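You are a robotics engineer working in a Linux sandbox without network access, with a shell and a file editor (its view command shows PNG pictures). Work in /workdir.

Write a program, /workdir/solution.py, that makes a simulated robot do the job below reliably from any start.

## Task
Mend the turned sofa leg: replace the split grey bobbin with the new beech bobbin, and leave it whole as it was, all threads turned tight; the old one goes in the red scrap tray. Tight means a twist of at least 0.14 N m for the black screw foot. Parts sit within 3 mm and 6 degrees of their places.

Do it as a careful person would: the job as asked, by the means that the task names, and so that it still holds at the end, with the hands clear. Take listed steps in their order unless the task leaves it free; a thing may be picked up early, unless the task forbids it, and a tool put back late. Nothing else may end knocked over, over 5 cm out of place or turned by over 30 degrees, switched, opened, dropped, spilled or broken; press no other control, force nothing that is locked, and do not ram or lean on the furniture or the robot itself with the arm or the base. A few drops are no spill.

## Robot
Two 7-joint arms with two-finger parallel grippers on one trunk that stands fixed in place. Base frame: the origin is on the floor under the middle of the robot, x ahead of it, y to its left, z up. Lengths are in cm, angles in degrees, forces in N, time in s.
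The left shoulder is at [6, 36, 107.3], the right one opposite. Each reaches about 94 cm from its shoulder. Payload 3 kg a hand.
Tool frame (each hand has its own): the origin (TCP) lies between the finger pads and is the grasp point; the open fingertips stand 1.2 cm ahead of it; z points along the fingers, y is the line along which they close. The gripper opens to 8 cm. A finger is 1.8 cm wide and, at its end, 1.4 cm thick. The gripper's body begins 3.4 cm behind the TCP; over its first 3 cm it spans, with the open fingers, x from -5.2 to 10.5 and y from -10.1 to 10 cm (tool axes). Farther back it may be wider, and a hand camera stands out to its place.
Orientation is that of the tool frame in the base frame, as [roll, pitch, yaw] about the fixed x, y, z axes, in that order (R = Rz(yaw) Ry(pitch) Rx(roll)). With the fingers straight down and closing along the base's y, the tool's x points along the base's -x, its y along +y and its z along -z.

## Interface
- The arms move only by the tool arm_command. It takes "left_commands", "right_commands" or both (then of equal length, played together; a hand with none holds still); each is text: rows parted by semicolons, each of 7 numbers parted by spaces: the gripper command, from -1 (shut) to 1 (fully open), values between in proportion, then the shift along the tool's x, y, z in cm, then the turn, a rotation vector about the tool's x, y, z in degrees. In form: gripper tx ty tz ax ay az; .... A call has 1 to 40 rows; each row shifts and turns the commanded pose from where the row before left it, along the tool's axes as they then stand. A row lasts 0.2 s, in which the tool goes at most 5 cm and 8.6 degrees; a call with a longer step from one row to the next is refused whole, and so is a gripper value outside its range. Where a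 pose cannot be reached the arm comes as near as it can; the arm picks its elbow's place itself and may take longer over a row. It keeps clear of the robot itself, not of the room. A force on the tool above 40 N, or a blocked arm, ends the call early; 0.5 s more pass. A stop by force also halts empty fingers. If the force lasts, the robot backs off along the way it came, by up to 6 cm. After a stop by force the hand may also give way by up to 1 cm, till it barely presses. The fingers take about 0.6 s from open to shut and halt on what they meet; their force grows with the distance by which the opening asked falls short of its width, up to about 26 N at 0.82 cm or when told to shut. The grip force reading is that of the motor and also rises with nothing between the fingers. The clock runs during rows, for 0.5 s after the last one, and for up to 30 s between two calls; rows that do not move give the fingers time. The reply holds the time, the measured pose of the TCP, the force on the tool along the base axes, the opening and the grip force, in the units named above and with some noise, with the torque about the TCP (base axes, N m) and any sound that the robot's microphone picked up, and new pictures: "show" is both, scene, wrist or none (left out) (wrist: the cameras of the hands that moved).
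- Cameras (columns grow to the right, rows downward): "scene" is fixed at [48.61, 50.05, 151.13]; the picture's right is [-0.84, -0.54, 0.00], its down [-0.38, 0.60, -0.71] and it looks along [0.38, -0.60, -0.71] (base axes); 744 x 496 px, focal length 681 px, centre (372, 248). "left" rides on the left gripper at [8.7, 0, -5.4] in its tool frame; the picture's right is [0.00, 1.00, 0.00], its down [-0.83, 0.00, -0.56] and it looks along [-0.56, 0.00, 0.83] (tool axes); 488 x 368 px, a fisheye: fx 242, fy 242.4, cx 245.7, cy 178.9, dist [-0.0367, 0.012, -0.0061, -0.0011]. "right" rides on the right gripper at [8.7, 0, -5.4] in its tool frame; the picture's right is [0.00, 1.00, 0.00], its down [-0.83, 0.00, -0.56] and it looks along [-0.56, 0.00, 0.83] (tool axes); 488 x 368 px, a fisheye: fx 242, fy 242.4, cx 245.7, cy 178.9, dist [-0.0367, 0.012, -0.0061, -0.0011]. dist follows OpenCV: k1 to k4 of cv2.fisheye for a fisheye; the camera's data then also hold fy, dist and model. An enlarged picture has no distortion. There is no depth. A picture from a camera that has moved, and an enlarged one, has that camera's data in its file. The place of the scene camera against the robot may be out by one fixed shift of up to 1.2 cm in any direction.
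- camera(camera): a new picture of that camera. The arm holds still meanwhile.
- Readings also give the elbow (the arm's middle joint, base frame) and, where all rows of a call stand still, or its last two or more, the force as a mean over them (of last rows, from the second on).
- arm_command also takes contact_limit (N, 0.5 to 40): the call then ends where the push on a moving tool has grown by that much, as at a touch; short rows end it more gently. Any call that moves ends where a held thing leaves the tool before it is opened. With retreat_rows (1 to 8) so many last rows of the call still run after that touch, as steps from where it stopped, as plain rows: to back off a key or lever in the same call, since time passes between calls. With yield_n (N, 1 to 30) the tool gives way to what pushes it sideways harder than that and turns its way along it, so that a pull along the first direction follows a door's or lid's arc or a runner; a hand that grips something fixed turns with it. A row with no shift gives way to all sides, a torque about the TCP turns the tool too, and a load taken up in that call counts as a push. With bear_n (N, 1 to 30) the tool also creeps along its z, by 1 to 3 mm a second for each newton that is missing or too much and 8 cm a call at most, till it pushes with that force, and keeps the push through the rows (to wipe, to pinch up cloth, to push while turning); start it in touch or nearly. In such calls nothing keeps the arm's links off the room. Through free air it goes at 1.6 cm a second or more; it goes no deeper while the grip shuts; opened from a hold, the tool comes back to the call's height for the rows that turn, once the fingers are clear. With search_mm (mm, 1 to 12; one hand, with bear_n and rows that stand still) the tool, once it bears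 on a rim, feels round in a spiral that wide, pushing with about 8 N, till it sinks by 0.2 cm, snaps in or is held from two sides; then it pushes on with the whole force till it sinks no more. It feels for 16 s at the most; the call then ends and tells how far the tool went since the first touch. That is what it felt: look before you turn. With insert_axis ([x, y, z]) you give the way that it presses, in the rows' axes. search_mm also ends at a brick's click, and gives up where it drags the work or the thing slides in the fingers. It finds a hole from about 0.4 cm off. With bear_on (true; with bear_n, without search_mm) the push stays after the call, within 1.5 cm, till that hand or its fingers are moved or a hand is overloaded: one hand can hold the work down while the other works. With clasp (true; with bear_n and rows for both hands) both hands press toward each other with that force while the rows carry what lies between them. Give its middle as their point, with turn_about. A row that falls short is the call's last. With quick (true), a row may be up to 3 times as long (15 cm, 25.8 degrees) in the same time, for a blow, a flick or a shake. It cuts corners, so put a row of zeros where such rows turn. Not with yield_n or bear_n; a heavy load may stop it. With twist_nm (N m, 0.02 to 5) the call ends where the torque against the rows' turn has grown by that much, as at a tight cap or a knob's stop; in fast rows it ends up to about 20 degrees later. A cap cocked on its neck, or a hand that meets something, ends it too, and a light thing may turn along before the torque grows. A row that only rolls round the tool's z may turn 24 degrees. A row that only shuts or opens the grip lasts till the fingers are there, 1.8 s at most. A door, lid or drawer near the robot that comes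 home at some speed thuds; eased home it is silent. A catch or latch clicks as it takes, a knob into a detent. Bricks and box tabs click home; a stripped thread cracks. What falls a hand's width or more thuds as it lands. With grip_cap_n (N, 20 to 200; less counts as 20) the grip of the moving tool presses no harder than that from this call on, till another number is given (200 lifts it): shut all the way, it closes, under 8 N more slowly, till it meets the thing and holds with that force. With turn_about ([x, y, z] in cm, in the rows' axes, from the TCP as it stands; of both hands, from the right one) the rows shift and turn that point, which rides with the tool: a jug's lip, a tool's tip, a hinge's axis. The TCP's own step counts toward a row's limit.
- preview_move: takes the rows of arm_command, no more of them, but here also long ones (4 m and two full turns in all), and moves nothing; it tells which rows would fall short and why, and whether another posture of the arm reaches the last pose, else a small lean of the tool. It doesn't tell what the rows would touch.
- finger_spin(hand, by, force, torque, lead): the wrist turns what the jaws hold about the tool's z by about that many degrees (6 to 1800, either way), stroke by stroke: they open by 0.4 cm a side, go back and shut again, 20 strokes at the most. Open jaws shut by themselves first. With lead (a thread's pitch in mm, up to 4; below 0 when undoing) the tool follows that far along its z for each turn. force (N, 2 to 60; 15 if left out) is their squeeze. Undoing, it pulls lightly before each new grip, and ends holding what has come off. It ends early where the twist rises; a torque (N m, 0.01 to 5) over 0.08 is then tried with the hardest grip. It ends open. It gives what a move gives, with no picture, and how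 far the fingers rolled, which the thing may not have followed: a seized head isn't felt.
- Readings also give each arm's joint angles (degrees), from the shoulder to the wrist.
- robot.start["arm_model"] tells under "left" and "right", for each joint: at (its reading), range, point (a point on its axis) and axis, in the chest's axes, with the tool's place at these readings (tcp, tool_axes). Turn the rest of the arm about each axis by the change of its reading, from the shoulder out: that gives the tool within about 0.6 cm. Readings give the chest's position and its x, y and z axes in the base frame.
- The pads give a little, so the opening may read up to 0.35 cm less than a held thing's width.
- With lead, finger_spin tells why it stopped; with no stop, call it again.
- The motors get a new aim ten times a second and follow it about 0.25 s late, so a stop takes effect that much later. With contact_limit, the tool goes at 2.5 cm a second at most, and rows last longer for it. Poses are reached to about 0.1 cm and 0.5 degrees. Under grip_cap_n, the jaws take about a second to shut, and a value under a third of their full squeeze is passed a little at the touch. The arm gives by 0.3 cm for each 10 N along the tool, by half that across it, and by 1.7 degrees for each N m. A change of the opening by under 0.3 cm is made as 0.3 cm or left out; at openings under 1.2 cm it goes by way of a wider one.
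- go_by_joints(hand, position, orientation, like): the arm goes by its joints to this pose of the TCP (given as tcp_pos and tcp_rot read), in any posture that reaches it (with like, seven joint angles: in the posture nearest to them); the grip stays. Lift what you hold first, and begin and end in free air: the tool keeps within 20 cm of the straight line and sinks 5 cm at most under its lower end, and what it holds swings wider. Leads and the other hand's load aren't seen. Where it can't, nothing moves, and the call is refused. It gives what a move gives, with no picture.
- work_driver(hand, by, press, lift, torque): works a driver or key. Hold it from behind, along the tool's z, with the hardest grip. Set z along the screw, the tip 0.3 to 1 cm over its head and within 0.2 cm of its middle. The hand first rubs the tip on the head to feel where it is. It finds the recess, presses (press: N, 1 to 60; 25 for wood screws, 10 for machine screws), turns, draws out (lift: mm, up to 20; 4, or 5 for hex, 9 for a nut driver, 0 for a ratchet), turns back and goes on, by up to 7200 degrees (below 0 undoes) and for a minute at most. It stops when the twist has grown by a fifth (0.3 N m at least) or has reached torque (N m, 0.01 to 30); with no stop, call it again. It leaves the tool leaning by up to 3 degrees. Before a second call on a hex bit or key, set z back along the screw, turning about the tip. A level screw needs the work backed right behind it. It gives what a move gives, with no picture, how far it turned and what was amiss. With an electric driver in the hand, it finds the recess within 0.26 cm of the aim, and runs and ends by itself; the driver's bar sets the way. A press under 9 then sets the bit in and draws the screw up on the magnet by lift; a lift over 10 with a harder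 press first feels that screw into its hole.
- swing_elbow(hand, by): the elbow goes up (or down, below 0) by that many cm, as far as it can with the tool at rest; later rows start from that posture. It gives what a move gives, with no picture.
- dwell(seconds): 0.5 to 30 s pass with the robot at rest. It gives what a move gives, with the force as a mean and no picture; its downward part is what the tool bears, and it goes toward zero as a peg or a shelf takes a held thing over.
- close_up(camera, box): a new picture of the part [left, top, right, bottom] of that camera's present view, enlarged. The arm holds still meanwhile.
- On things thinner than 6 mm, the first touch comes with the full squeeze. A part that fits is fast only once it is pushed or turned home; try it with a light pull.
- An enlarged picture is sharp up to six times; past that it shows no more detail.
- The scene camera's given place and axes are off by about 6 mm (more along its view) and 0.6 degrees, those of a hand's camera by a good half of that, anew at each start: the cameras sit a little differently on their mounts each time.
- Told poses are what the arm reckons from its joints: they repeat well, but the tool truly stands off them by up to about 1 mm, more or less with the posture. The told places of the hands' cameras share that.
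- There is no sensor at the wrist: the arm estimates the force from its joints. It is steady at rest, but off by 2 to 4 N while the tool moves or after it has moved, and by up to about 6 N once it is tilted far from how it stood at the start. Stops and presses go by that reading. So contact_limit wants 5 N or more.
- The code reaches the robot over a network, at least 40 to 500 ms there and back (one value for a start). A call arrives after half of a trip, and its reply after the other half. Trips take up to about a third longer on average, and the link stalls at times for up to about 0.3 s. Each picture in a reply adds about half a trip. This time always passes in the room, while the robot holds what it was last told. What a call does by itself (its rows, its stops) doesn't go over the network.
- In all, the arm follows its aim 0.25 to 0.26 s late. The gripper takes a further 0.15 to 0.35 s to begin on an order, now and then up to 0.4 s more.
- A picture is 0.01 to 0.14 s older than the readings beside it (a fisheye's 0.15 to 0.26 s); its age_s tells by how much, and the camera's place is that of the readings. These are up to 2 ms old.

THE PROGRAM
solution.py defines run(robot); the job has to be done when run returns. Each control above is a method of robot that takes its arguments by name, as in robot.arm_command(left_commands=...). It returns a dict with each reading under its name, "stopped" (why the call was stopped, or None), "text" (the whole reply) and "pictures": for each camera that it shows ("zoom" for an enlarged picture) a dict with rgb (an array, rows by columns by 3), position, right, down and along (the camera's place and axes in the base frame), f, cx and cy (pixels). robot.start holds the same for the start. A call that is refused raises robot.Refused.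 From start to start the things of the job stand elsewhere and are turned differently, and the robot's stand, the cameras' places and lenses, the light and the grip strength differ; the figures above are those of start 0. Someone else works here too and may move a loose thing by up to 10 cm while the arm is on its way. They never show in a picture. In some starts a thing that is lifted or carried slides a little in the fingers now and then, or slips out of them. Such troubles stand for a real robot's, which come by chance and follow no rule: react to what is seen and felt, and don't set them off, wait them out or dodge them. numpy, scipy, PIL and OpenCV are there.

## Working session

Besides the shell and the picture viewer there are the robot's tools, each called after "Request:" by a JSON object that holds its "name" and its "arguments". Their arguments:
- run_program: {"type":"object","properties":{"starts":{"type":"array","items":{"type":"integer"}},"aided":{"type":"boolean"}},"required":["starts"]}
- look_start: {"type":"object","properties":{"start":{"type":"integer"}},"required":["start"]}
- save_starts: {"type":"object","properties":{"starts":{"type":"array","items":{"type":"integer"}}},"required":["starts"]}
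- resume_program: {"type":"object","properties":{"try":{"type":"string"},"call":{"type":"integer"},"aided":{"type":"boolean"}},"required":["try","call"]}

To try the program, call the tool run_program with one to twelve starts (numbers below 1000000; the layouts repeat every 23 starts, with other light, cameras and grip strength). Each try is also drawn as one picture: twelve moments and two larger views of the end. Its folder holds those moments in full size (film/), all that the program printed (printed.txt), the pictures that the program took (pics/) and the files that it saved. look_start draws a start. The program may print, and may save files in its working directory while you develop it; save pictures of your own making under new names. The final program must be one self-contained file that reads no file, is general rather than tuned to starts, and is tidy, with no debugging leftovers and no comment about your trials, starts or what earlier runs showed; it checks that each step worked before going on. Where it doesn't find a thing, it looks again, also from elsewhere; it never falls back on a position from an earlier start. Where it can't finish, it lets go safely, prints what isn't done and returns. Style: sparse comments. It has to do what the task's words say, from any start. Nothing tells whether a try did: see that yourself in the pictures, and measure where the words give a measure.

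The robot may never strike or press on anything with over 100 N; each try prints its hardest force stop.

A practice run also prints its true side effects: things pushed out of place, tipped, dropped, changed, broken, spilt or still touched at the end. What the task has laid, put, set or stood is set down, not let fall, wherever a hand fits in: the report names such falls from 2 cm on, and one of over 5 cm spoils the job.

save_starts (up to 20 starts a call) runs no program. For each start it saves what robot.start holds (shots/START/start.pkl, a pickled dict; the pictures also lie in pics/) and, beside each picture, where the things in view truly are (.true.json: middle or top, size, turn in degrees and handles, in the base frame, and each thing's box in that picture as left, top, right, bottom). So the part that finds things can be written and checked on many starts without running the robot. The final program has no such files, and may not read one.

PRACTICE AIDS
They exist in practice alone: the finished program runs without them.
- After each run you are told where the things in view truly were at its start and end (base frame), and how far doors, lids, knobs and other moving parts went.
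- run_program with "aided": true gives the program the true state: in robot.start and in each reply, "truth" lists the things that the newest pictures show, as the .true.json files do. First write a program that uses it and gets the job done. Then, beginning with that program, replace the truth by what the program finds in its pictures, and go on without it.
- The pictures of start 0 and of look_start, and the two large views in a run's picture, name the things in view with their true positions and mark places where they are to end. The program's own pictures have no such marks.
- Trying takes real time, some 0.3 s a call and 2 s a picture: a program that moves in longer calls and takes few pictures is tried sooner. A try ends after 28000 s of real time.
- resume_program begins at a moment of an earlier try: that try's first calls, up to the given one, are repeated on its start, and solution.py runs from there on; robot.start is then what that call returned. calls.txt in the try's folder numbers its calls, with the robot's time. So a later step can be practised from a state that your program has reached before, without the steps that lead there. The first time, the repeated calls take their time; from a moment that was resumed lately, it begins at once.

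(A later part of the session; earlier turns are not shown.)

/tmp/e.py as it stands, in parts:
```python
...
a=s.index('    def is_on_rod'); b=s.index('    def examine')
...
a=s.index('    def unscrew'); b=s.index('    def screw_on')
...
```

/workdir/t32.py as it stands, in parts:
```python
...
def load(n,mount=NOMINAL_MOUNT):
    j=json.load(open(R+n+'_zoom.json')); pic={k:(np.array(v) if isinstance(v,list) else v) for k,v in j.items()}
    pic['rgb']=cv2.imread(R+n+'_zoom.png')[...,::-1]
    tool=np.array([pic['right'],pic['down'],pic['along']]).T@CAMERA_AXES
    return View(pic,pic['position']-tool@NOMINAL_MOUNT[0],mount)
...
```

Request:
{"name": "run_program", "arguments": {"starts": [324,325,326,327,328,329,330,331,332,333,334,342]}}

```text
start 324: the program ran to its end; ended at 683 s after 370 calls; force stops 0; side effects: none; picture: runs/052_start324/film.png
truly, at the start (base frame, cm): new beech bobbin middle [84.2, 0.9, 74.2], turned -111.0 degrees; dark leg collar middle [76.5, 1.5, 77.8], turned -90.0 degrees; grey leg baluster middle [76.5, 1.5, 79.6], turned -90.0 degrees; white leg bead middle [76.5, 1.5, 81.5], turned -90.0 degrees; brass leg ferrule middle [76.5, 1.5, 82.6], turned -90.0 degrees; black screw foot middle [76.5, 1.5, 84.1], turned -90.0 degrees; split grey bobbin middle [76.5, 1.5, 76.0], turned -90.0 degrees; scrap tray top [76.1, -12.2, 73.4], turned -77.0 degrees; green velvet swatch middle [64.0, 28.8, 74.4], turned -90.0 degrees; red scrap tray middle [76.1, -12.2, 74.4], turned -77.0 degrees; teal corduroy swatch middle [62.0, 36.4, 74.4], turned -90.0 degrees; ribbed card rest middle [72.0, 32.6, 73.6], turned -90.0 degrees; brass post cap middle [60.0, 42.8, 73.6], turned -90.0 degrees; red canvas swatch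 middle [78.0, 28.8, 74.4], turned -90.0 degrees
truly, at the end (base frame, cm): new beech bobbin middle [76.5, 1.5, 76.0], turned -97.0 degrees; dark leg collar middle [76.5, 1.5, 77.8], turned -89.0 degrees; grey leg baluster middle [76.5, 1.5, 79.6], turned -89.0 degrees; white leg bead middle [76.5, 1.5, 81.5], turned -144.0 degrees; brass leg ferrule middle [76.5, 1.5, 82.6], turned -90.0 degrees; black screw foot middle [76.5, 1.5, 84.1], turned 71.0 degrees; split grey bobbin middle [76.4, -12.4, 74.6], turned -149.0 degrees; scrap tray top [76.1, -12.2, 73.4], turned -77.0 degrees; brass post cap middle [60.0, 42.8, 73.6], turned -90.0 degrees; teal corduroy swatch middle [62.0, 36.4, 74.4], turned -90.0 degrees; brass post cap middle [60.0, 47.6, 73.6], turned -90.0 degrees; green velvet swatch middle [64.0, 28.8, 74.4], turned -90.0 degrees; pink linen swatch middle [63.3, 54.0, 74.4], turned -90.0 degrees
While trying to put the split bobbin into the tray: the split bobbin slipped out of the fingers
The leg is mended.

start 325: the program ran to its end; ended at 772 s after 383 calls; force stops 0; side effects: none; picture: runs/052_start325/film.png
truly, at the start (base frame, cm): new beech bobbin middle [83.8, 15.0, 74.2], turned -77.0 degrees; dark leg collar middle [76.5, 1.5, 77.8], turned -90.0 degrees; grey leg baluster middle [76.5, 1.5, 79.6], turned -90.0 degrees; white leg bead middle [76.5, 1.5, 81.5], turned -90.0 degrees; brass leg ferrule middle [76.5, 1.5, 82.6], turned -90.0 degrees; black screw foot middle [76.5, 1.5, 84.1], turned -90.0 degrees; split grey bobbin middle [76.5, 1.5, 76.0], turned -90.0 degrees; scrap tray top [76.2, -13.3, 73.4], turned -99.0 degrees; green velvet swatch middle [64.0, 28.8, 74.4], turned -90.0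 degrees; teal corduroy swatch middle [62.0, 36.4, 74.4], turned -90.0 degrees; brass post cap middle [60.0, 42.8, 73.6], turned -90.0 degrees; ribbed card rest middle [72.0, 32.6, 73.6], turned -90.0 degrees; red scrap tray middle [76.2, -13.3, 74.4], turned -99.0 degrees; brass post cap middle [60.0, 47.6, 73.6], turned -90.0 degrees; red canvas swatch middle [78.0, 28.8, 74.4], turned -90.0 degrees
truly, at the end (base frame, cm): new beech bobbin middle [76.5, 1.5, 76.0], turned -115.0 degrees; dark leg collar middle [76.5, 1.5, 77.8], turned -83.0 degrees; grey leg baluster middle [76.5, 1.5, 79.6], turned -82.0 degrees; white leg bead middle [76.5, 1.5, 81.5], turned -59.0 degrees; brass leg ferrule middle [76.5, 1.5, 82.6], turned -89.0 degrees; black screw foot middle [76.5, 1.5, 84.1], turned 74.0 degrees; split grey bobbin middle [76.6, -13.6, 74.6], turned -80.0 degrees; scrap tray top [76.2, -13.3, 73.4], turned -99.0 degrees; brass post cap middle [60.0, 42.8, 73.6], turned -90.0 degrees; teal corduroy swatch middle [62.0, 36.4, 74.4], turned -90.0 degrees; brass post cap middle [60.0, 47.6, 73.6], turned -90.0 degrees; green velvet swatch middle [64.0, 28.8, 74.4], turned -90.0 degrees; pink linen swatch middle [63.3, 54.0, 74.4], turned -90.0 degrees
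While trying to put the split bobbin into the tray: the split bobbin slipped out of the fingers
While trying to put on the new bobbin: the new bobbin slipped out of the fingers
The leg is mended.

start 326: the program ran to its end; ended at 598 s after 339 calls; force stops 0; side effects: none; picture: runs/052_start326/film.png
truly, at the start (base frame, cm): new beech bobbin middle [65.0, -10.0, 74.2], turned 124.0 degrees; dark leg collar middle [76.5, 1.5, 77.8], turned -90.0 degrees; grey leg baluster middle [76.5, 1.5, 79.6], turned -90.0 degrees; white leg bead middle [76.5, 1.5, 81.5], turned -90.0 degrees; brass leg ferrule middle [76.5, 1.5, 82.6], turned -90.0 degrees; black screw foot middle [76.5, 1.5, 84.1], turned -90.0 degrees; split grey bobbin middle [76.5, 1.5, 76.0], turned -90.0 degrees; scrap tray top [81.4, -12.3, 73.4], turned -92.0 degrees; green velvet swatch middle [64.0, 28.8, 74.4], turned -90.0 degrees; teal corduroy swatch middle [62.0, 36.4, 74.4], turned -90.0 degrees; ribbed card rest middle [72.0, 32.6, 73.6], turned -90.0 degrees; red canvas swatch middle [78.0, 28.8, 74.4], turned -90.0 degrees; brass post cap middle [60.0, 42.8, 73.6], turned -90.0 degrees; blue twill swatch middle [78.2, 36.4, 74.4], turned -90.0 degrees; brass post cap middle [60.0, 47.6, 73.6], turned -90.0 degrees; red scrap tray middle [81.4, -12.3, 74.4], turned -92.0 degrees
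truly, at the end (base frame, cm): new beech bobbin middle [76.5, 1.5, 76.0], turned 139.0 degrees; dark leg collar middle [76.5, 1.5, 77.8], turned -84.0 degrees; grey leg baluster middle [76.5, 1.5, 79.6], turned -82.0 degrees; white leg bead middle [76.5, 1.5, 81.5], turned -136.0 degrees; brass leg ferrule middle [76.5, 1.5, 82.6], turned -89.0 degrees; black screw foot middle [76.5, 1.5, 84.1], turned 74.0 degrees; split grey bobbin middle [81.3, -12.4, 74.6], turned -162.0 degrees; scrap tray top [81.4, -12.3, 73.4], turned -92.0 degrees; brass post cap middle [60.0, 42.8, 73.6], turned -90.0 degrees; teal corduroy swatch middle [62.0, 36.4, 74.4], turned -90.0 degrees; brass post cap middle [60.0, 47.6, 73.6], turned -90.0 degrees; green velvet swatch middle [64.0, 28.8, 74.4], turned -90.0 degrees; pink linen swatch middle [63.3, 54.0, 74.4], turned -90.0 degrees
While trying to put the split bobbin into the tray: the split bobbin slipped out of the fingers
The leg is mended.

start 327: the program ran to its end; ended at 676 s after 325 calls; force stops 0; side effects: none; picture: runs/052_start327/film.png
truly, at the start (base frame, cm): new beech bobbin middle [63.9, -3.0, 74.2], turned 173.0 degrees; dark leg collar middle [76.5, -8.5, 77.8], turned -90.0 degrees; grey leg baluster middle [76.5, -8.5, 79.6], turned -90.0 degrees; white leg bead middle [76.5, -8.5, 81.5], turned -90.0 degrees; brass leg ferrule middle [76.5, -8.5, 82.6], turned -90.0 degrees; black screw foot middle [76.5, -8.5, 84.1], turned -90.0 degrees; split grey bobbin middle [76.5, -8.5, 76.0], turned -90.0 degrees; scrap tray top [64.8, -17.2, 73.4], turned -84.0 degrees; teal corduroy swatch middle [62.0, 26.4, 74.4], turned -90.0 degrees; green velvet swatch middle [64.0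, 18.8, 74.4], turned -90.0 degrees; brass post cap middle [60.0, 32.8, 73.6], turned -90.0 degrees; brass post cap middle [60.0, 37.6, 73.6], turned -90.0 degrees; red scrap tray middle [64.8, -17.2, 74.4], turned -84.0 degrees; ribbed card rest middle [72.0, 22.6, 73.6], turned -90.0 degrees; red canvas swatch middle [78.0, 18.8, 74.4], turned -90.0 degrees; pink linen swatch middle [63.3, 44.0, 74.4], turned -90.0 degrees
truly, at the end (base frame, cm): new beech bobbin middle [76.5, -8.5, 76.0], turned -172.0 degrees; dark leg collar middle [76.5, -8.5, 77.8], turned -88.0 degrees; grey leg baluster middle [76.5, -8.5, 79.6], turned -88.0 degrees; white leg bead middle [76.5, -8.5, 81.5], turned -142.0 degrees; brass leg ferrule middle [76.5, -8.5, 82.6], turned -89.0 degrees; black screw foot middle [76.5, -8.5, 84.1], turned 1.0 degrees; split grey bobbin middle [64.8, -17.1, 74.6], turned -146.0 degrees; scrap tray top [64.8, -17.2, 73.4], turned -84.0 degrees; brass post cap middle [60.0, 37.6, 73.6], turned -90.0 degrees; brass post cap middle [60.0, 32.8, 73.6], turned -90.0 degrees; pink linen swatch middle [63.3, 44.0, 74.4], turned -90.0 degrees; teal corduroy swatch middle [62.0, 26.4, 74.4], turned -90.0 degrees; green velvet swatch middle [64.0, 18.8, 74.4], turned -90.0 degrees
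The leg is mended.

start 328: the program ran to its end; ended at 567 s after 333 calls; force stops 0; side effects: none; picture: runs/052_start328/film.png
truly, at the start (base frame, cm): new beech bobbin middle [81.9, 18.1, 74.2], turned -26.0 degrees; dark leg collar middle [76.5, 1.5, 77.8], turned -90.0 degrees; grey leg baluster middle [76.5, 1.5, 79.6], turned -90.0 degrees; white leg bead middle [76.5, 1.5, 81.5], turned -90.0 degrees; brass leg ferrule middle [76.5, 1.5, 82.6], turned -90.0 degrees; black screw foot middle [76.5, 1.5, 84.1], turned -90.0 degrees; split grey bobbin middle [76.5, 1.5, 76.0], turned -90.0 degrees; scrap tray top [79.2, -11.6, 73.4], turned -118.0 degrees; red scrap tray middle [79.2, -11.6, 74.4], turned -118.0 degrees; green velvet swatch middle [64.0, 28.8, 74.4], turned -90.0 degrees; teal corduroy swatch middle [62.0, 36.4, 74.4], turned -90.0 degrees
truly, at the end (base frame, cm): new beech bobbin middle [76.5, 1.5, 76.0], turned -39.0 degrees; dark leg collar middle [76.5, 1.5, 77.8], turned -81.0 degrees; grey leg baluster middle [76.5, 1.5, 79.6], turned -87.0 degrees; white leg bead middle [76.5, 1.5, 81.5], turned -82.0 degrees; brass leg ferrule middle [76.5, 1.5, 82.6], turned -89.0 degrees; black screw foot middle [76.5, 1.5, 84.1], turned 73.0 degrees; split grey bobbin middle [79.1, -11.6, 74.6], turned -111.0 degrees; scrap tray top [79.2, -11.6, 73.4], turned -118.0 degrees; brass post cap middle [60.0, 42.8, 73.6], turned -90.0 degrees; teal corduroy swatch middle [62.0, 36.4, 74.4], turned -90.0 degrees; brass post cap middle [60.0, 47.6, 73.6], turned -90.0 degrees; green velvet swatch middle [64.0, 28.8, 74.4], turned -90.0 degrees; pink linen swatch middle [63.3, 54.0, 74.4], turned -90.0 degrees
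The leg is mended.

start 329: the program ran to its end; ended at 568 s after 308 calls; force stops 0; side effects: none; picture: runs/052_start329/film.png
truly, at the start (base frame, cm): new beech bobbin middle [69.9, 12.0, 74.2], turned -89.0 degrees; dark leg collar middle [76.5, 1.5, 77.8], turned -90.0 degrees; grey leg baluster middle [76.5, 1.5, 79.6], turned -90.0 degrees; white leg bead middle [76.5, 1.5, 81.5], turned -90.0 degrees; brass leg ferrule middle [76.5, 1.5, 82.6], turned -90.0 degrees; black screw foot middle [76.5, 1.5, 84.1], turned -90.0 degrees; split grey bobbin middle [76.5, 1.5, 76.0], turned -90.0 degrees; scrap tray top [80.0, -9.9, 73.4], turned -74.0 degrees; green velvet swatch middle [64.0, 28.8, 74.4], turned -90.0 degrees; teal corduroy swatch middle [62.0, 36.4, 74.4], turned -90.0 degrees; brass post cap middle [60.0, 42.8, 73.6], turned -90.0 degrees; brass post cap middle [60.0, 47.6, 73.6], turned -90.0 degrees; ribbed card rest middle [72.0, 32.6, 73.6], turned -90.0 degrees
truly, at the end (base frame, cm): new beech bobbin middle [76.5, 1.5, 76.0], turned -86.0 degrees; dark leg collar middle [76.5, 1.5, 77.8], turned -89.0 degrees; grey leg baluster middle [76.5, 1.5, 79.6], turned -89.0 degrees; white leg bead middle [76.5, 1.5, 81.5], turned -91.0 degrees; brass leg ferrule middle [76.5, 1.5, 82.6], turned -90.0 degrees; black screw foot middle [76.5, 1.5, 84.1], turned 74.0 degrees; split grey bobbin middle [80.6, -9.7, 74.6], turned -128.0 degrees; scrap tray top [80.0, -9.9, 73.4], turned -74.0 degrees; brass post cap middle [60.0, 42.8, 73.6], turned -90.0 degrees; teal corduroy swatch middle [62.0, 36.4, 74.4], turned -90.0 degrees; brass post cap middle [60.0, 47.6, 73.6], turned -90.0 degrees; green velvet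 swatch middle [64.0, 28.8, 74.4], turned -90.0 degrees; pink linen swatch middle [63.3, 54.0, 74.4], turned -90.0 degrees
The leg is mended.

start 330: the program ran to its end; ended at 609 s after 340 calls; force stops 0; side effects: none; picture: runs/052_start330/film.png
truly, at the start (base frame, cm): new beech bobbin middle [82.5, 11.5, 74.2], turned -134.0 degrees; dark leg collar middle [76.5, -3.5, 77.8], turned -90.0 degrees; grey leg baluster middle [76.5, -3.5, 79.6], turned -90.0 degrees; white leg bead middle [76.5, -3.5, 81.5], turned -90.0 degrees; brass leg ferrule middle [76.5, -3.5, 82.6], turned -90.0 degrees; black screw foot middle [76.5, -3.5, 84.1], turned -90.0 degrees; split grey bobbin middle [76.5, -3.5, 76.0], turned -90.0 degrees; scrap tray top [75.4, -15.1, 73.4], turned -83.0 degrees; green velvet swatch middle [64.0, 23.8, 74.4], turned -90.0 degrees; teal corduroy swatch middle [62.0, 31.4, 74.4], turned -90.0 degrees; red scrap tray middle [75.4, -15.1, 74.4], turned -83.0 degrees; brass post cap middle [60.0, 37.8, 73.6], turned -90.0 degrees
truly, at the end (base frame, cm): new beech bobbin middle [76.5, -3.5, 76.0], turned -144.0 degrees; dark leg collar middle [76.5, -3.5, 77.8], turned -85.0 degrees; grey leg baluster middle [76.5, -3.5, 79.6], turned -88.0 degrees; white leg bead middle [76.5, -3.5, 81.5], turned -83.0 degrees; brass leg ferrule middle [76.5, -3.5, 82.6], turned -88.0 degrees; black screw foot middle [76.5, -3.5, 84.1], turned 74.0 degrees; split grey bobbin middle [75.5, -15.1, 74.6], turned -58.0 degrees; scrap tray top [75.4, -15.1, 73.4], turned -83.0 degrees; brass post cap middle [60.0, 37.8, 73.6], turned -90.0 degrees; brass post cap middle [60.0, 42.6, 73.6], turned -90.0 degrees; teal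 corduroy swatch middle [62.0, 31.4, 74.4], turned -90.0 degrees; pink linen swatch middle [63.3, 49.0, 74.4], turned -90.0 degrees; green velvet swatch middle [64.0, 23.8, 74.4], turned -90.0 degrees
While trying to put the split bobbin into the tray: the split bobbin slipped out of the fingers
The leg is mended.

start 331: the program ran to its end; ended at 672 s after 364 calls; force stops 0; side effects: none; picture: runs/052_start331/film.png
truly, at the start (base frame, cm): new beech bobbin middle [81.5, 11.6, 74.2], turned 159.0 degrees; dark leg collar middle [76.5, 1.5, 77.8], turned -90.0 degrees; grey leg baluster middle [76.5, 1.5, 79.6], turned -90.0 degrees; white leg bead middle [76.5, 1.5, 81.5], turned -90.0 degrees; brass leg ferrule middle [76.5, 1.5, 82.6], turned -90.0 degrees; black screw foot middle [76.5, 1.5, 84.1], turned -90.0 degrees; split grey bobbin middle [76.5, 1.5, 76.0], turned -90.0 degrees; scrap tray top [75.2, -12.1, 73.4], turned -106.0 degrees; green velvet swatch middle [64.0, 28.8, 74.4], turned -90.0 degrees; teal corduroy swatch middle [62.0, 36.4, 74.4], turned -90.0 degrees; brass post cap middle [60.0, 42.8, 73.6], turned -90.0 degrees; ribbed card rest middle [72.0, 32.6, 73.6], turned -90.0 degrees; brass post cap middle [60.0, 47.6, 73.6], turned -90.0 degrees; red canvas swatch middle [78.0, 28.8, 74.4], turned -90.0 degrees; blue twill swatch middle [78.2, 36.4, 74.4], turned -90.0 degrees; sample book back board middle [74.2, 45.2, 76.0], turned -90.0 degrees
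truly, at the end (base frame, cm): new beech bobbin middle [76.5, 1.5, 76.0], turned 70.0 degrees; dark leg collar middle [76.5, 1.5, 77.8], turned -81.0 degrees; grey leg baluster middle [76.5, 1.5, 79.6], turned -126.0 degrees; white leg bead middle [76.5, 1.5, 81.5], turned -89.0 degrees; brass leg ferrule middle [76.5, 1.5, 82.6], turned -88.0 degrees; black screw foot middle [76.5, 1.5, 84.1], turned 73.0 degrees; split grey bobbin middle [75.1, -12.2, 74.6], turned -86.0 degrees; scrap tray top [75.2, -12.1, 73.4], turned -106.0 degrees; brass post cap middle [60.0, 42.8, 73.6], turned -90.0 degrees; teal corduroy swatch middle [62.0, 36.4, 74.4], turned -90.0 degrees; brass post cap middle [60.0, 47.6, 73.6], turned -90.0 degrees; green velvet swatch middle [64.0, 28.8, 74.4], turned -90.0 degrees; pink linen swatch middle [63.3, 54.0, 74.4], turned -90.0 degrees
The leg is mended.

start 332: the program ran to its end; ended at 639 s after 356 calls; force stops 0; side effects: none; picture: runs/052_start332/film.png
truly, at the start (base frame, cm): new beech bobbin middle [81.3, 15.1, 74.2], turned 48.0 degrees; dark leg collar middle [76.5, 1.5, 77.8], turned -90.0 degrees; grey leg baluster middle [76.5, 1.5, 79.6], turned -90.0 degrees; white leg bead middle [76.5, 1.5, 81.5], turned -90.0 degrees; brass leg ferrule middle [76.5, 1.5, 82.6], turned -90.0 degrees; black screw foot middle [76.5, 1.5, 84.1], turned -90.0 degrees; split grey bobbin middle [76.5, 1.5, 76.0], turned -90.0 degrees; scrap tray top [72.4, -11.8, 73.4], turned -62.0 degrees; green velvet swatch middle [64.0, 28.8, 74.4], turned -90.0 degrees; teal corduroy swatch middle [62.0, 36.4, 74.4], turned -90.0 degrees; red scrap tray middle [72.4, -11.8, 74.4], turned -62.0 degrees;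 brass post cap middle [60.0, 42.8, 73.6], turned -90.0 degrees; brass post cap middle [60.0, 47.6, 73.6], turned -90.0 degrees; ribbed card rest middle [72.0, 32.6, 73.6], turned -90.0 degrees
truly, at the end (base frame, cm): new beech bobbin middle [76.5, 1.5, 76.0], turned 13.0 degrees; dark leg collar middle [76.5, 1.5, 77.8], turned -89.0 degrees; grey leg baluster middle [76.5, 1.5, 79.6], turned -89.0 degrees; white leg bead middle [76.5, 1.5, 81.5], turned -80.0 degrees; brass leg ferrule middle [76.5, 1.5, 82.6], turned -31.0 degrees; black screw foot middle [76.5, 1.5, 84.1], turned -162.0 degrees; split grey bobbin middle [72.3, -11.8, 74.6], turned -134.0 degrees; scrap tray top [72.4, -11.8, 73.4], turned -62.0 degrees; brass post cap middle [60.0, 42.8, 73.6], turned -90.0 degrees; teal corduroy swatch middle [62.0, 36.4, 74.4], turned -90.0 degrees; brass post cap middle [60.0, 47.6, 73.6], turned -90.0 degrees; green velvet swatch middle [64.0, 28.8, 74.4], turned -90.0 degrees; pink linen swatch middle [63.3, 54.0, 74.4], turned -90.0 degrees
While trying to take off the ferrule: the ferrule slipped out of the fingers
The leg is mended.

start 333: the program ran to its end; ended at 620 s after 314 calls; force stops 0; side effects: none; picture: runs/052_start333/film.png
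truly, at the start (base frame, cm): new beech bobbin middle [68.3, 19.4, 74.2], turned 52.0 degrees; dark leg collar middle [76.5, 1.5, 77.8], turned -90.0 degrees; grey leg baluster middle [76.5, 1.5, 79.6], turned -90.0 degrees; white leg bead middle [76.5, 1.5, 81.5], turned -90.0 degrees; brass leg ferrule middle [76.5, 1.5, 82.6], turned -90.0 degrees; black screw foot middle [76.5, 1.5, 84.1], turned -90.0 degrees; split grey bobbin middle [76.5, 1.5, 76.0], turned -90.0 degrees; scrap tray top [73.2, -12.4, 73.4], turned -79.0 degrees; teal corduroy swatch middle [62.0, 36.4, 74.4], turned -90.0 degrees; green velvet swatch middle [64.0, 28.8, 74.4], turned -90.0 degrees; brass post cap middle [60.0, 42.8, 73.6], turned -90.0 degrees; ribbed card rest middle [72.0, 32.6, 73.6], turned -90.0 degrees; brass post cap middle [60.0, 47.6, 73.6], turned -90.0 degrees; red scrap tray middle [73.2, -12.4, 74.4], turned -79.0 degrees; blue twill swatch middle [78.2, 36.4, 74.4], turned -90.0 degrees; red canvas swatch middle [78.0, 28.8, 74.4], turned -90.0 degrees
truly, at the end (base frame, cm): new beech bobbin middle [76.5, 1.5, 76.0], turned 39.0 degrees; dark leg collar middle [76.5, 1.5, 77.8], turned -93.0 degrees; grey leg baluster middle [76.5, 1.5, 79.6], turned -88.0 degrees; white leg bead middle [76.5, 1.5, 81.5], turned -90.0 degrees; brass leg ferrule middle [76.5, 1.5, 82.6], turned -90.0 degrees; black screw foot middle [76.5, 1.5, 84.1], turned 77.0 degrees; split grey bobbin middle [73.4, -12.6, 74.6], turned -152.0 degrees; scrap tray top [73.2, -12.4, 73.4], turned -79.0 degrees; brass post cap middle [60.0, 42.8, 73.6], turned -90.0 degrees; teal corduroy swatch middle [62.0, 36.4, 74.4], turned -90.0 degrees; brass post cap middle [60.0, 47.6,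 73.6], turned -90.0 degrees; green velvet swatch middle [64.0, 28.8, 74.4], turned -90.0 degrees; pink linen swatch middle [63.3, 54.0, 74.4], turned -90.0 degrees
The leg is mended.

start 334: the program ran to its end; ended at 574 s after 311 calls; force stops 0; side effects: none; picture: runs/052_start334/film.png
truly, at the start (base frame, cm): new beech bobbin middle [64.1, 9.9, 74.2], turned 23.0 degrees; dark leg collar middle [76.5, 1.5, 77.8], turned -90.0 degrees; grey leg baluster middle [76.5, 1.5, 79.6], turned -90.0 degrees; white leg bead middle [76.5, 1.5, 81.5], turned -90.0 degrees; brass leg ferrule middle [76.5, 1.5, 82.6], turned -90.0 degrees; black screw foot middle [76.5, 1.5, 84.1], turned -90.0 degrees; split grey bobbin middle [76.5, 1.5, 76.0], turned -90.0 degrees; scrap tray top [79.0, -12.5, 73.4], turned -104.0 degrees; green velvet swatch middle [64.0, 28.8, 74.4], turned -90.0 degrees; teal corduroy swatch middle [62.0, 36.4, 74.4], turned -90.0 degrees; ribbed card rest middle [72.0, 32.6, 73.6], turned -90.0 degrees; brass post cap middle [60.0, 42.8, 73.6], turned -90.0 degrees; red canvas swatch middle [78.0, 28.8, 74.4], turned -90.0 degrees; brass post cap middle [60.0, 47.6, 73.6], turned -90.0 degrees
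truly, at the end (base frame, cm): new beech bobbin middle [76.5, 1.5, 76.0], turned 13.0 degrees; dark leg collar middle [76.5, 1.5, 77.8], turned -89.0 degrees; grey leg baluster middle [76.5, 1.5, 79.6], turned -131.0 degrees; white leg bead middle [76.5, 1.5, 81.5], turned -101.0 degrees; brass leg ferrule middle [76.5, 1.5, 82.6], turned -89.0 degrees; black screw foot middle [76.5, 1.5, 84.1], turned 74.0 degrees; split grey bobbin middle [79.0, -12.5, 74.6], turned -87.0 degrees; scrap tray top [79.0, -12.5, 73.4], turned -104.0 degrees; brass post cap middle [60.0, 42.8, 73.6], turned -90.0 degrees; teal corduroy swatch middle [62.0, 36.4, 74.4], turned -90.0 degrees; brass post cap middle [60.0, 47.6, 73.6], turned -90.0 degrees; green velvet swatch middle [64.0, 28.8, 74.4], turned -90.0 degrees; pink linen swatch middle [63.3, 54.0, 74.4], turned -90.0 degrees
The leg is mended.

start 342: the program ran to its end; ended at 740 s after 347 calls; force stops 0; side effects: none; picture: runs/052_start342/film.png
truly, at the start (base frame, cm): new beech bobbin middle [67.0, 8.9, 74.2], turned 60.0 degrees; dark leg collar middle [76.5, 1.5, 77.8], turned -90.0 degrees; grey leg baluster middle [76.5, 1.5, 79.6], turned -90.0 degrees; white leg bead middle [76.5, 1.5, 81.5], turned -90.0 degrees; brass leg ferrule middle [76.5, 1.5, 82.6], turned -90.0 degrees; black screw foot middle [76.5, 1.5, 84.1], turned -90.0 degrees; split grey bobbin middle [76.5, 1.5, 76.0], turned -90.0 degrees; scrap tray top [75.2, -11.8, 73.4], turned -51.0 degrees; green velvet swatch middle [64.0, 28.8, 74.4], turned -90.0 degrees; teal corduroy swatch middle [62.0, 36.4, 74.4], turned -90.0 degrees; brass post cap middle [60.0, 42.8, 73.6], turned -90.0 degrees; ribbed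 card rest middle [72.0, 32.6, 73.6], turned -90.0 degrees; brass post cap middle [60.0, 47.6, 73.6], turned -90.0 degrees; red canvas swatch middle [78.0, 28.8, 74.4], turned -90.0 degrees; blue twill swatch middle [78.2, 36.4, 74.4], turned -90.0 degrees; sample book back board middle [74.2, 45.2, 76.0], turned -90.0 degrees
truly, at the end (base frame, cm): new beech bobbin middle [76.5, 1.5, 76.0], turned 46.0 degrees; dark leg collar middle [76.5, 1.5, 77.8], turned -118.0 degrees; grey leg baluster middle [76.5, 1.5, 79.6], turned -118.0 degrees; white leg bead middle [76.5, 1.5, 81.5], turned -89.0 degrees; brass leg ferrule middle [76.5, 1.5, 82.6], turned -137.0 degrees; black screw foot middle [76.5, 1.5, 84.1], turned -171.0 degrees; split grey bobbin middle [75.0, -11.9, 74.6], turned -109.0 degrees; scrap tray top [75.2, -11.8, 73.4], turned -51.0 degrees; brass post cap middle [60.0, 42.8, 73.6], turned -90.0 degrees; teal corduroy swatch middle [62.0, 36.4, 74.4], turned -90.0 degrees; brass post cap middle [60.0, 47.6, 73.6], turned -90.0 degrees; green velvet swatch middle [64.0, 28.8, 74.4], turned -90.0 degrees; pink linen swatch middle [63.3, 54.0, 74.4], turned -90.0 degrees
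The leg is mended.
```

```bash
cd /workdir && for s in 324 327 332 342 334; do echo $s $(grep finger_spin runs/052_start$s/calls.txt | tr '\n' ';'); done; cat > sc10.py <<'E'
def run(robot):
    def go(rows, **k):
        return robot.arm_command(right_commands=rows, **k)
    go('-1 0 0 0 0 0 0'); r = go('-1 0 0 0 0 0 0; -1 0 0 0 0 0 0; -1 0 0 0 0 0 0'); print(r['right_tcp_rot'][2], r['right_moment'][2])
    for k in range(5):
        r = go('-1 0 0 0 0 0 1.5; -1 0 0 0 0 0 1.5; -1 0 0 0 0 0 0; -1 0 0 0 0 0 0; -1 0 0 0 0 0 0')
        print(r['right_tcp_rot'][2], r['right_moment'][2], [t['yaw'] for t in robot.close_up(camera='right', box=[100, 100, 400, 360])['truth'] if 'foot' in t['name']])
E
cp sc10.py solution.py; for s in 324 325 326 330; do echo $s; ls runs/052_start$s/pics | grep png | sed 's/_zoom.png//' | tr '\n' ' '; echo; done
```

```text
324 358 664.1 s finger_spin;
327 316 660.5 s finger_spin;
332 344 621.9 s finger_spin;
342 336 720.4 s finger_spin;
334 299 556.2 s finger_spin;
324
000_left.png 000_right.png 000_scene.png 010 014 018 021 025 030 109 123 137 152 164 175 184 194 196 207 212 227 242 254 265 274 285 293 310 322 341 353 364 372 415 
325
000_left.png 000_right.png 000_scene.png 010 014 018 021 025 030 109 127 141 156 169 184 195 205 207 218 223 236 242 246 248 251 261 281 292 302 312 324 327 331 336 341 349 359 367 377 387 431 
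326
000_left.png 000_right.png 000_scene.png 010 014 018 021 025 028 105 120 133 150 165 179 193 202 204 209 218 228 239 249 258 277 281 289 308 318 329 337 384 
330
000_left.png 000_right.png 000_scene.png 010 014 018 021 025 030 114 131 148 164 177 188 197 207 209 220 225 234 253 264 274 284 294 302 312 322 332 340 385 
```

Request:
{"name": "resume_program", "arguments": {"try": "052_start332", "call": 344, "aided": true}}

```text
start 332: the program ran to its end; ended at 634 s after 12 calls; force stops 0; side effects: leg foot is still touched; picture: runs/053_start332/film.png
truly, at the start (base frame, cm): new beech bobbin middle [81.3, 15.1, 74.2], turned 48.0 degrees; dark leg collar middle [76.5, 1.5, 77.8], turned -90.0 degrees; grey leg baluster middle [76.5, 1.5, 79.6], turned -90.0 degrees; white leg bead middle [76.5, 1.5, 81.5], turned -90.0 degrees; brass leg ferrule middle [76.5, 1.5, 82.6], turned -90.0 degrees; black screw foot middle [76.5, 1.5, 84.1], turned -90.0 degrees; split grey bobbin middle [76.5, 1.5, 76.0], turned -90.0 degrees; scrap tray top [72.4, -11.8, 73.4], turned -62.0 degrees; green velvet swatch middle [64.0, 28.8, 74.4], turned -90.0 degrees; teal corduroy swatch middle [62.0, 36.4, 74.4], turned -90.0 degrees; red scrap tray middle [72.4, -11.8, 74.4], turned -62.0 degrees; brass post cap middle [60.0, 42.8, 73.6], turned -90.0 degrees; brass post cap middle [60.0, 47.6, 73.6], turned -90.0 degrees; ribbed card rest middle [72.0, 32.6, 73.6], turned -90.0 degrees
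truly, at the end (base frame, cm): new beech bobbin middle [76.5, 1.5, 76.0], turned 13.0 degrees; dark leg collar middle [76.5, 1.5, 77.8], turned -89.0 degrees; grey leg baluster middle [76.5, 1.5, 79.6], turned -89.0 degrees; white leg bead middle [76.5, 1.5, 81.5], turned -80.0 degrees; brass leg ferrule middle [76.5, 1.5, 82.6], turned -31.0 degrees; black screw foot middle [76.5, 1.5, 84.1], turned -165.0 degrees; split grey bobbin middle [72.3, -11.8, 74.6], turned -134.0 degrees; scrap tray top [72.4, -11.8, 73.4], turned -62.0 degrees; red scrap tray middle [72.4, -11.8, 74.4], turned -62.0 degrees; sofa leg leaflet middle [99.2, 1.5, 86.3], turned -90.0 degrees; red canvas swatch middle [78.0, 28.8, 74.4], turned -90.0 degrees; green velvet swatch middle [64.0, 28.8, 74.4], turned -90.0 degrees; ribbed card rest middle [72.0, 32.6, 73.6], turned -90.0 degrees; blue twill swatch middle [78.2, 36.4, 74.4], turned -90.0 degrees; brass post cap middle [60.0, 42.8, 73.6], turned -90.0 degrees; teal corduroy swatch middle [62.0, 36.4, 74.4], turned -90.0 degrees
-107.5 0.05
-110.1 0.25 [-164.0]
-112.9 0.42 [-165.0]
-115.9 0.25 [-165.0]
-118.8 0.32 [-165.0]
-121.8 0.27 [-165.0]
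```

Request:
{"name": "resume_program", "arguments": {"try": "052_start342", "call": 336, "aided": true}}

```text
start 342: the program ran to its end; ended at 737 s after 12 calls; force stops 0; side effects: leg foot is still touched; picture: runs/054_start342/film.png
truly, at the start (base frame, cm): new beech bobbin middle [67.0, 8.9, 74.2], turned 60.0 degrees; dark leg collar middle [76.5, 1.5, 77.8], turned -90.0 degrees; grey leg baluster middle [76.5, 1.5, 79.6], turned -90.0 degrees; white leg bead middle [76.5, 1.5, 81.5], turned -90.0 degrees; brass leg ferrule middle [76.5, 1.5, 82.6], turned -90.0 degrees; black screw foot middle [76.5, 1.5, 84.1], turned -90.0 degrees; split grey bobbin middle [76.5, 1.5, 76.0], turned -90.0 degrees; scrap tray top [75.2, -11.8, 73.4], turned -51.0 degrees; green velvet swatch middle [64.0, 28.8, 74.4], turned -90.0 degrees; teal corduroy swatch middle [62.0, 36.4, 74.4], turned -90.0 degrees; brass post cap middle [60.0, 42.8, 73.6], turned -90.0 degrees; ribbed card rest middle [72.0, 32.6, 73.6], turned -90.0 degrees; brass post cap middle [60.0, 47.6, 73.6], turned -90.0 degrees; red canvas swatch middle [78.0, 28.8, 74.4], turned -90.0 degrees; blue twill swatch middle [78.2, 36.4, 74.4], turned -90.0 degrees; sample book back board middle [74.2, 45.2, 76.0], turned -90.0 degrees
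truly, at the end (base frame, cm): new beech bobbin middle [76.5, 1.5, 76.0], turned 46.0 degrees; dark leg collar middle [76.5, 1.5, 77.8], turned -118.0 degrees; grey leg baluster middle [76.5, 1.5, 79.6], turned -118.0 degrees; white leg bead middle [76.5, 1.5, 81.5], turned -89.0 degrees; brass leg ferrule middle [76.5, 1.5, 82.6], turned -137.0 degrees; black screw foot middle [76.5, 1.5, 84.1], turned -174.0 degrees; split grey bobbin middle [75.0, -11.9, 74.6], turned -109.0 degrees; scrap tray top [75.2, -11.8, 73.4], turned -51.0 degrees; red scrap tray middle [75.2, -11.8, 74.4], turned -51.0 degrees; sofa leg leaflet middle [98.0, 0.3, 86.3], turned -89.0 degrees; red canvas swatch middle [78.0, 28.8, 74.4], turned -90.0 degrees; green velvet swatch middle [64.0, 28.8, 74.4], turned -90.0 degrees; ribbed card rest middle [72.0, 32.6, 73.6], turned -90.0 degrees; blue twill swatch middle [78.2, 36.4, 74.4], turned -90.0 degrees; brass post cap middle [60.0, 42.8, 73.6], turned -90.0 degrees; teal corduroy swatch middle [62.0, 36.4, 74.4], turned -90.0 degrees
-115.1 -0.06
-117.6 0.16 [-174.0]
-120.9 0.16 [-174.0]
-123.7 0.21 [-174.0]
-126.8 0.09 [-174.0]
-129.6 0.29 [-174.0]
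```

```bash
cd /workdir && cp my/solution_candidate2.py solution.py; cat > t36.py <<'E'
import cv2,numpy as np
S={324:'164 175 184 194',325:'169 184 195 205',326:'165 179 193 202',330:'177 188 197 207'}
rows=[]
for s,ns in S.items():
    ims=[cv2.resize(cv2.imread(f'runs/052_start{s}/pics/{n}_zoom.png'),(240,240)) for n in ns.split()]
    for im,n in zip(ims,ns.split()): cv2.putText(im,f'{s} {n}',(5,20),0,0.6,(0,255,0),2)
    rows.append(np.hstack(ims))
cv2.imwrite('my/a.png',np.vstack(rows))
E
python3 t36.py; grep -h "TROUBLE in" runs/04[1568]_*/dev.txt runs/051*/dev.txt | grep slipped | cut -c8- | sort | uniq -c
```

```text
      2 TROUBLE in grasp the baluster slipped out of the fingers
      1 TROUBLE in grasp the collar slipped out of the fingers
      1 TROUBLE in grasp the ferrule slipped out of the fingers
      2 TROUBLE in lift_off the baluster slipped out of the fingers
      1 TROUBLE in lift_off the collar slipped out of the fingers
      2 TROUBLE in park the bead slipped out of the fingers
      1 TROUBLE in pick_up the ferrule slipped out of the fingers
      2 TROUBLE in set_down the bead slipped out of the fingers
      1 TROUBLE in thread the bead slipped out of the fingers
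```

View /workdir/my/a.png

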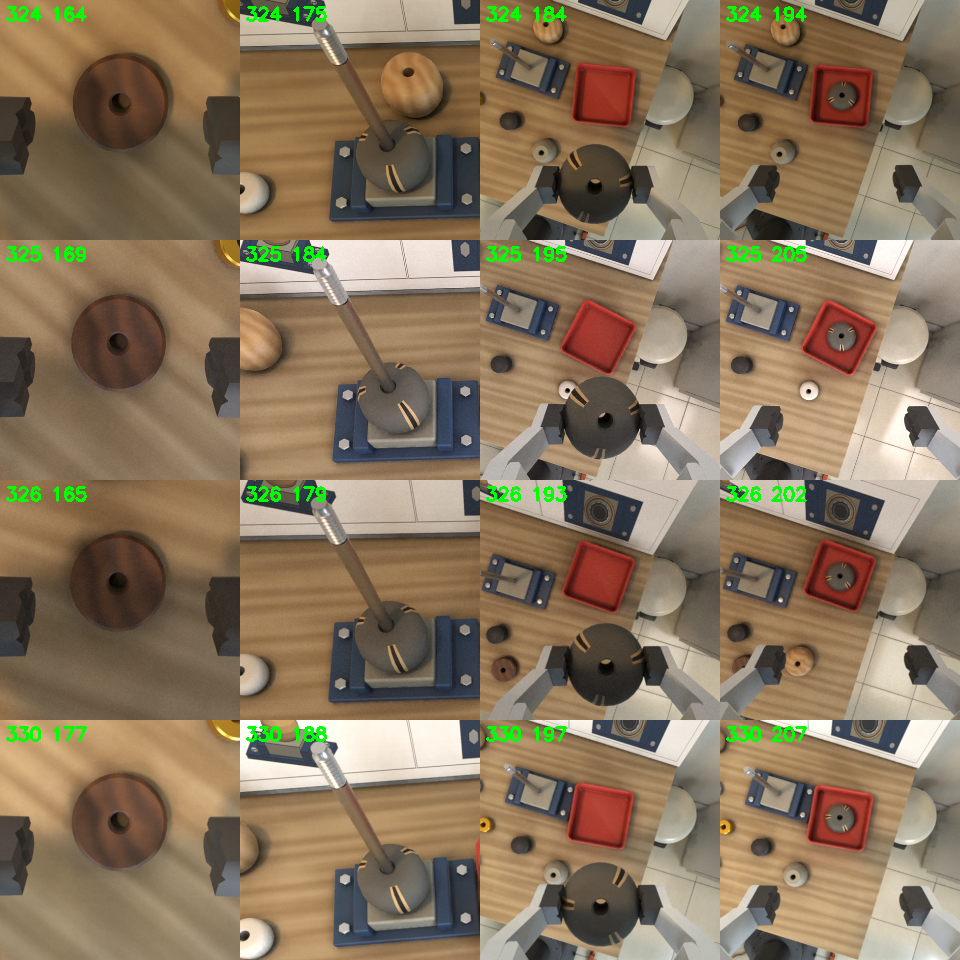

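```bash
cd /workdir && cat > solution.py <<'E'
import numpy as np
def run(robot):
    def go(rows, **k):
        return robot.arm_command(right_commands=rows, **k)
    still = '; '.join(['-1 0 0 0 0 0 0'] * 3)
    def moment(): return np.mean([go(still)['right_moment'][2] for _ in range(6)])
    def yaw(): return [t['yaw'] for t in robot.close_up(camera='right', box=[200, 200, 260, 260])['truth'] if 'foot' in t['name']]
    go('-1 0 0 0 0 0 0'); print('start', yaw())
    go('; '.join(['-1 0 0 0 0 0 -5'] * 16)); print('back', yaw(), round(moment(), 2))
    for k in range(18):
        go('-1 0 0 0 0 0 2.5; -1 0 0 0 0 0 2.5')
        print(round(moment(), 2), yaw(), end=' | ')
E
```

```text
(no output)
```

Request:
{"name": "resume_program", "arguments": {"try": "052_start342", "call": 336, "aided": true}}

```text
start 342: the program ran to its end; ended at 936 s after 154 calls; force stops 0; side effects: leg foot is still touched; picture: runs/055_start342/film.png
truly, at the start (base frame, cm): new beech bobbin middle [67.0, 8.9, 74.2], turned 60.0 degrees; dark leg collar middle [76.5, 1.5, 77.8], turned -90.0 degrees; grey leg baluster middle [76.5, 1.5, 79.6], turned -90.0 degrees; white leg bead middle [76.5, 1.5, 81.5], turned -90.0 degrees; brass leg ferrule middle [76.5, 1.5, 82.6], turned -90.0 degrees; black screw foot middle [76.5, 1.5, 84.1], turned -90.0 degrees; split grey bobbin middle [76.5, 1.5, 76.0], turned -90.0 degrees; scrap tray top [75.2, -11.8, 73.4], turned -51.0 degrees; green velvet swatch middle [64.0, 28.8, 74.4], turned -90.0 degrees; teal corduroy swatch middle [62.0, 36.4, 74.4], turned -90.0 degrees; brass post cap middle [60.0, 42.8, 73.6], turned -90.0 degrees; ribbed card rest middle [72.0, 32.6, 73.6], turned -90.0 degrees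; brass post cap middle [60.0, 47.6, 73.6], turned -90.0 degrees; red canvas swatch middle [78.0, 28.8, 74.4], turned -90.0 degrees; blue twill swatch middle [78.2, 36.4, 74.4], turned -90.0 degrees; sample book back board middle [74.2, 45.2, 76.0], turned -90.0 degrees
truly, at the end (base frame, cm): new beech bobbin middle [76.5, 1.5, 76.0], turned 46.0 degrees; dark leg collar middle [76.5, 1.5, 77.8], turned -118.0 degrees; grey leg baluster middle [76.5, 1.5, 79.6], turned -118.0 degrees; white leg bead middle [76.5, 1.5, 81.5], turned -89.0 degrees; brass leg ferrule middle [76.5, 1.5, 82.6], turned -137.0 degrees; black screw foot middle [76.5, 1.5, 84.1], turned -174.0 degrees; split grey bobbin middle [75.0, -11.9, 74.6], turned -109.0 degrees; scrap tray top [75.2, -11.8, 73.4], turned -51.0 degrees; red scrap tray middle [75.2, -11.8, 74.4], turned -51.0 degrees; sofa leg leaflet middle [98.0, 0.3, 86.3], turned -89.0 degrees; red canvas swatch middle [78.0, 28.8, 74.4], turned -90.0 degrees; green velvet swatch middle [64.0, 28.8, 74.4], turned -90.0 degrees; ribbed card rest middle [72.0, 32.6, 73.6], turned -90.0 degrees; blue twill swatch middle [78.2, 36.4, 74.4], turned -90.0 degrees; brass post cap middle [60.0, 42.8, 73.6], turned -90.0 degrees; teal corduroy swatch middle [62.0, 36.4, 74.4], turned -90.0 degrees
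start [-171.0]
back [-91.0] -0.08
-0.16 [-97.0] | -0.09 [-102.0] | -0.12 [-107.0] | -0.2 [-112.0] | -0.1 [-117.0] | -0.07 [-122.0] | -0.08 [-127.0] | -0.03 [-131.0] | 0.03 [-136.0] | -0.12 [-141.0] | -0.08 [-146.0] | -0.17 [-151.0] | 0.06 [-156.0] | 0.04 [-161.0] | 0.0 [-166.0] | 0.09 [-171.0] | 0.25 [-174.0] | -0.05 [-174.0] |
```

```bash
cd /workdir && cp my/solution_candidate2.py solution.py
```

```text
(no output)
```

```bash
cd /workdir && grep finger_spin runs/050_start323/calls.txt; cat > solution.py <<'E'
import numpy as np
def run(robot):
    def go(rows, **k):
        return robot.arm_command(right_commands=rows, **k)
    def yaw(): return [t['yaw'] for t in robot.close_up(camera='right', box=[200, 200, 260, 260])['truth'] if 'foot' in t['name']][0]
    go('-1 0 0 0 0 0 0'); end = yaw(); print('end', end)
    table = []
    for sweep in range(16):
        go('; '.join(['-1 0 0 0 0 0 -5'] * 10))
        row = [go('-1 0 0 0 0 0 2.5; -1 0 0 0 0 0 2.5')['right_moment'][2] for k in range(10)]
        table.append(row)
        if sweep % 5 == 0: print('yaw', yaw())
    table = np.array(table); print(np.round(table.mean(0) - table[:, :3].mean(), 3), np.round(table.std(0) / 4, 3))
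E
```

```text
323 610.0 s finger_spin
```

Request:
{"name": "resume_program", "arguments": {"try": "050_start323", "call": 323, "aided": true}}

```text
start 323: the program ran to its end; ended at 826 s after 182 calls; force stops 0; side effects: leg foot is still touched; picture: runs/056_start323/film.png
truly, at the start (base frame, cm): new beech bobbin middle [67.2, 11.5, 74.2], turned -21.0 degrees; dark leg collar middle [76.5, 1.5, 77.8], turned -90.0 degrees; grey leg baluster middle [76.5, 1.5, 79.6], turned -90.0 degrees; white leg bead middle [76.5, 1.5, 81.5], turned -90.0 degrees; brass leg ferrule middle [76.5, 1.5, 82.6], turned -90.0 degrees; black screw foot middle [76.5, 1.5, 84.1], turned -90.0 degrees; split grey bobbin middle [76.5, 1.5, 76.0], turned -90.0 degrees; scrap tray top [71.0, -11.4, 73.4], turned -109.0 degrees; red scrap tray middle [71.0, -11.4, 74.4], turned -109.0 degrees; green velvet swatch middle [64.0, 28.8, 74.4], turned -90.0 degrees; teal corduroy swatch middle [62.0, 36.4, 74.4], turned -90.0 degrees; ribbed card rest middle [72.0, 32.6, 73.6], turned -90.0 degrees; red canvas swatch middle [78.0, 28.8, 74.4], turned -90.0 degrees; brass post cap middle [60.0, 42.8, 73.6], turned -90.0 degrees
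truly, at the end (base frame, cm): new beech bobbin middle [76.5, 1.5, 76.0], turned -3.0 degrees; dark leg collar middle [76.5, 1.5, 77.8], turned -90.0 degrees; grey leg baluster middle [76.5, 1.5, 79.6], turned -76.0 degrees; white leg bead middle [76.5, 1.5, 81.5], turned -95.0 degrees; brass leg ferrule middle [76.5, 1.5, 82.6], turned -89.0 degrees; black screw foot middle [76.5, 1.5, 84.1], turned 78.0 degrees; split grey bobbin middle [70.8, -11.6, 74.6], turned -91.0 degrees; scrap tray top [71.0, -11.4, 73.4], turned -109.0 degrees; red scrap tray middle [71.0, -11.4, 74.4], turned -109.0 degrees; sofa leg leaflet middle [99.2, 1.5, 86.3], turned -90.0 degrees; red canvas swatch middle [78.0, 28.8, 74.4], turned -90.0 degrees; green velvet swatch middle [64.0, 28.8, 74.4], turned -90.0 degrees; ribbed card rest middle [72.0, 32.6, 73.6], turned -90.0 degrees; blue twill swatch middle [78.2, 36.4, 74.4], turned -90.0 degrees; brass post cap middle [60.0, 42.8, 73.6], turned -90.0 degrees; teal corduroy swatch middle [62.0, 36.4, 74.4], turned -90.0 degrees
end 78.0
yaw 78.0
yaw 79.0
yaw 79.0
yaw 78.0
[-0.009 -0.003  0.012  0.02  -0.021  0.026  0.069  0.105  0.191  0.186] [0.019 0.019 0.02  0.023 0.02  0.021 0.018 0.024 0.017 0.018]
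```

```bash
cd /workdir && cp my/solution_candidate2.py solution.py
```

```text
(no output)
```

```bash
cd /workdir && cmp solution.py runs/052_start342/solution.py && echo same; python3 - <<'E'
import glob,json,pickle,collections
out=collections.defaultdict(set)
for f in glob.glob('shots/*/pics/*.true.json'):
    n=int(f.split('/')[1]); j=json.load(open(f)); j=j if isinstance(j,list) else j.get('things',j)
    leg=[t for t in j if 'foot' in t['name']]
    for t in j:
        if 'leaflet' in t['name'] and leg: out[n%23].add((round(t['centre'][0]-leg[0]['centre'][0],1),round(t['centre'][1]-leg[0]['centre'][1],1),t['yaw']))
print(dict(out))
seen=collections.Counter()
for r in sorted(glob.glob('runs/04[568]_*')+glob.glob('runs/051*')):
    vals=[]
    for f in sorted(glob.glob(r+'/v*.pkl'))[::3]:
        d=pickle.load(open(f,'rb'))
        for k,t in d['truth'].items():
            if 'leaflet' in k and d['leg'] is not None:
                v=(round(t['centre'][0]-76.5,1),round(t['centre'][1]-d['leg'][1]),t['yaw'])
                if not vals or vals[-1]!=v: vals.append(v)
    seen[tuple(vals)]+=1
    if len(vals)>1 or (vals and vals[0][0]!=22.7): print(r,vals)
print(seen)
E
```

```text
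same
{}
runs/045_start237 [(22.5, 0, -91.0)]
runs/045_start238 [(21.8, -2, -90.0)]
runs/045_start241 [(21.3, -1, -90.0)]
runs/046_start242 [(22.3, -1, -89.0)]
runs/046_start244 [(21.5, -1, -90.0)]
runs/046_start247 [(22.1, -1, -88.0)]
runs/046_start249 [(22.0, -1, -92.0)]
runs/046_start250 [(21.5, -1, -89.0)]
runs/046_start252 [(22.8, -1, -90.0)]
runs/048_start303 [(21.8, -1, -90.0)]
runs/048_start306 [(22.5, 0, -91.0)]
runs/048_start307 [(21.8, -1, -90.0)]
runs/048_start310 [(21.3, -1, -90.0)]
runs/048_start311 [(22.3, -1, -89.0)]
runs/051_start319 [(21.5, -1, -89.0)]
Counter({((22.7, 0, -90.0),): 22, ((22.5, 0, -91.0),): 2, ((21.3, -1, -90.0),): 2, ((22.3, -1, -89.0),): 2, ((21.5, -1, -89.0),): 2, ((21.8, -1, -90.0),): 2, ((21.8, -2, -90.0),): 1, ((21.5, -1, -90.0),): 1, ((22.1, -1, -88.0),): 1, ((22.0, -1, -92.0),): 1, ((22.8, -1, -90.0),): 1})
```

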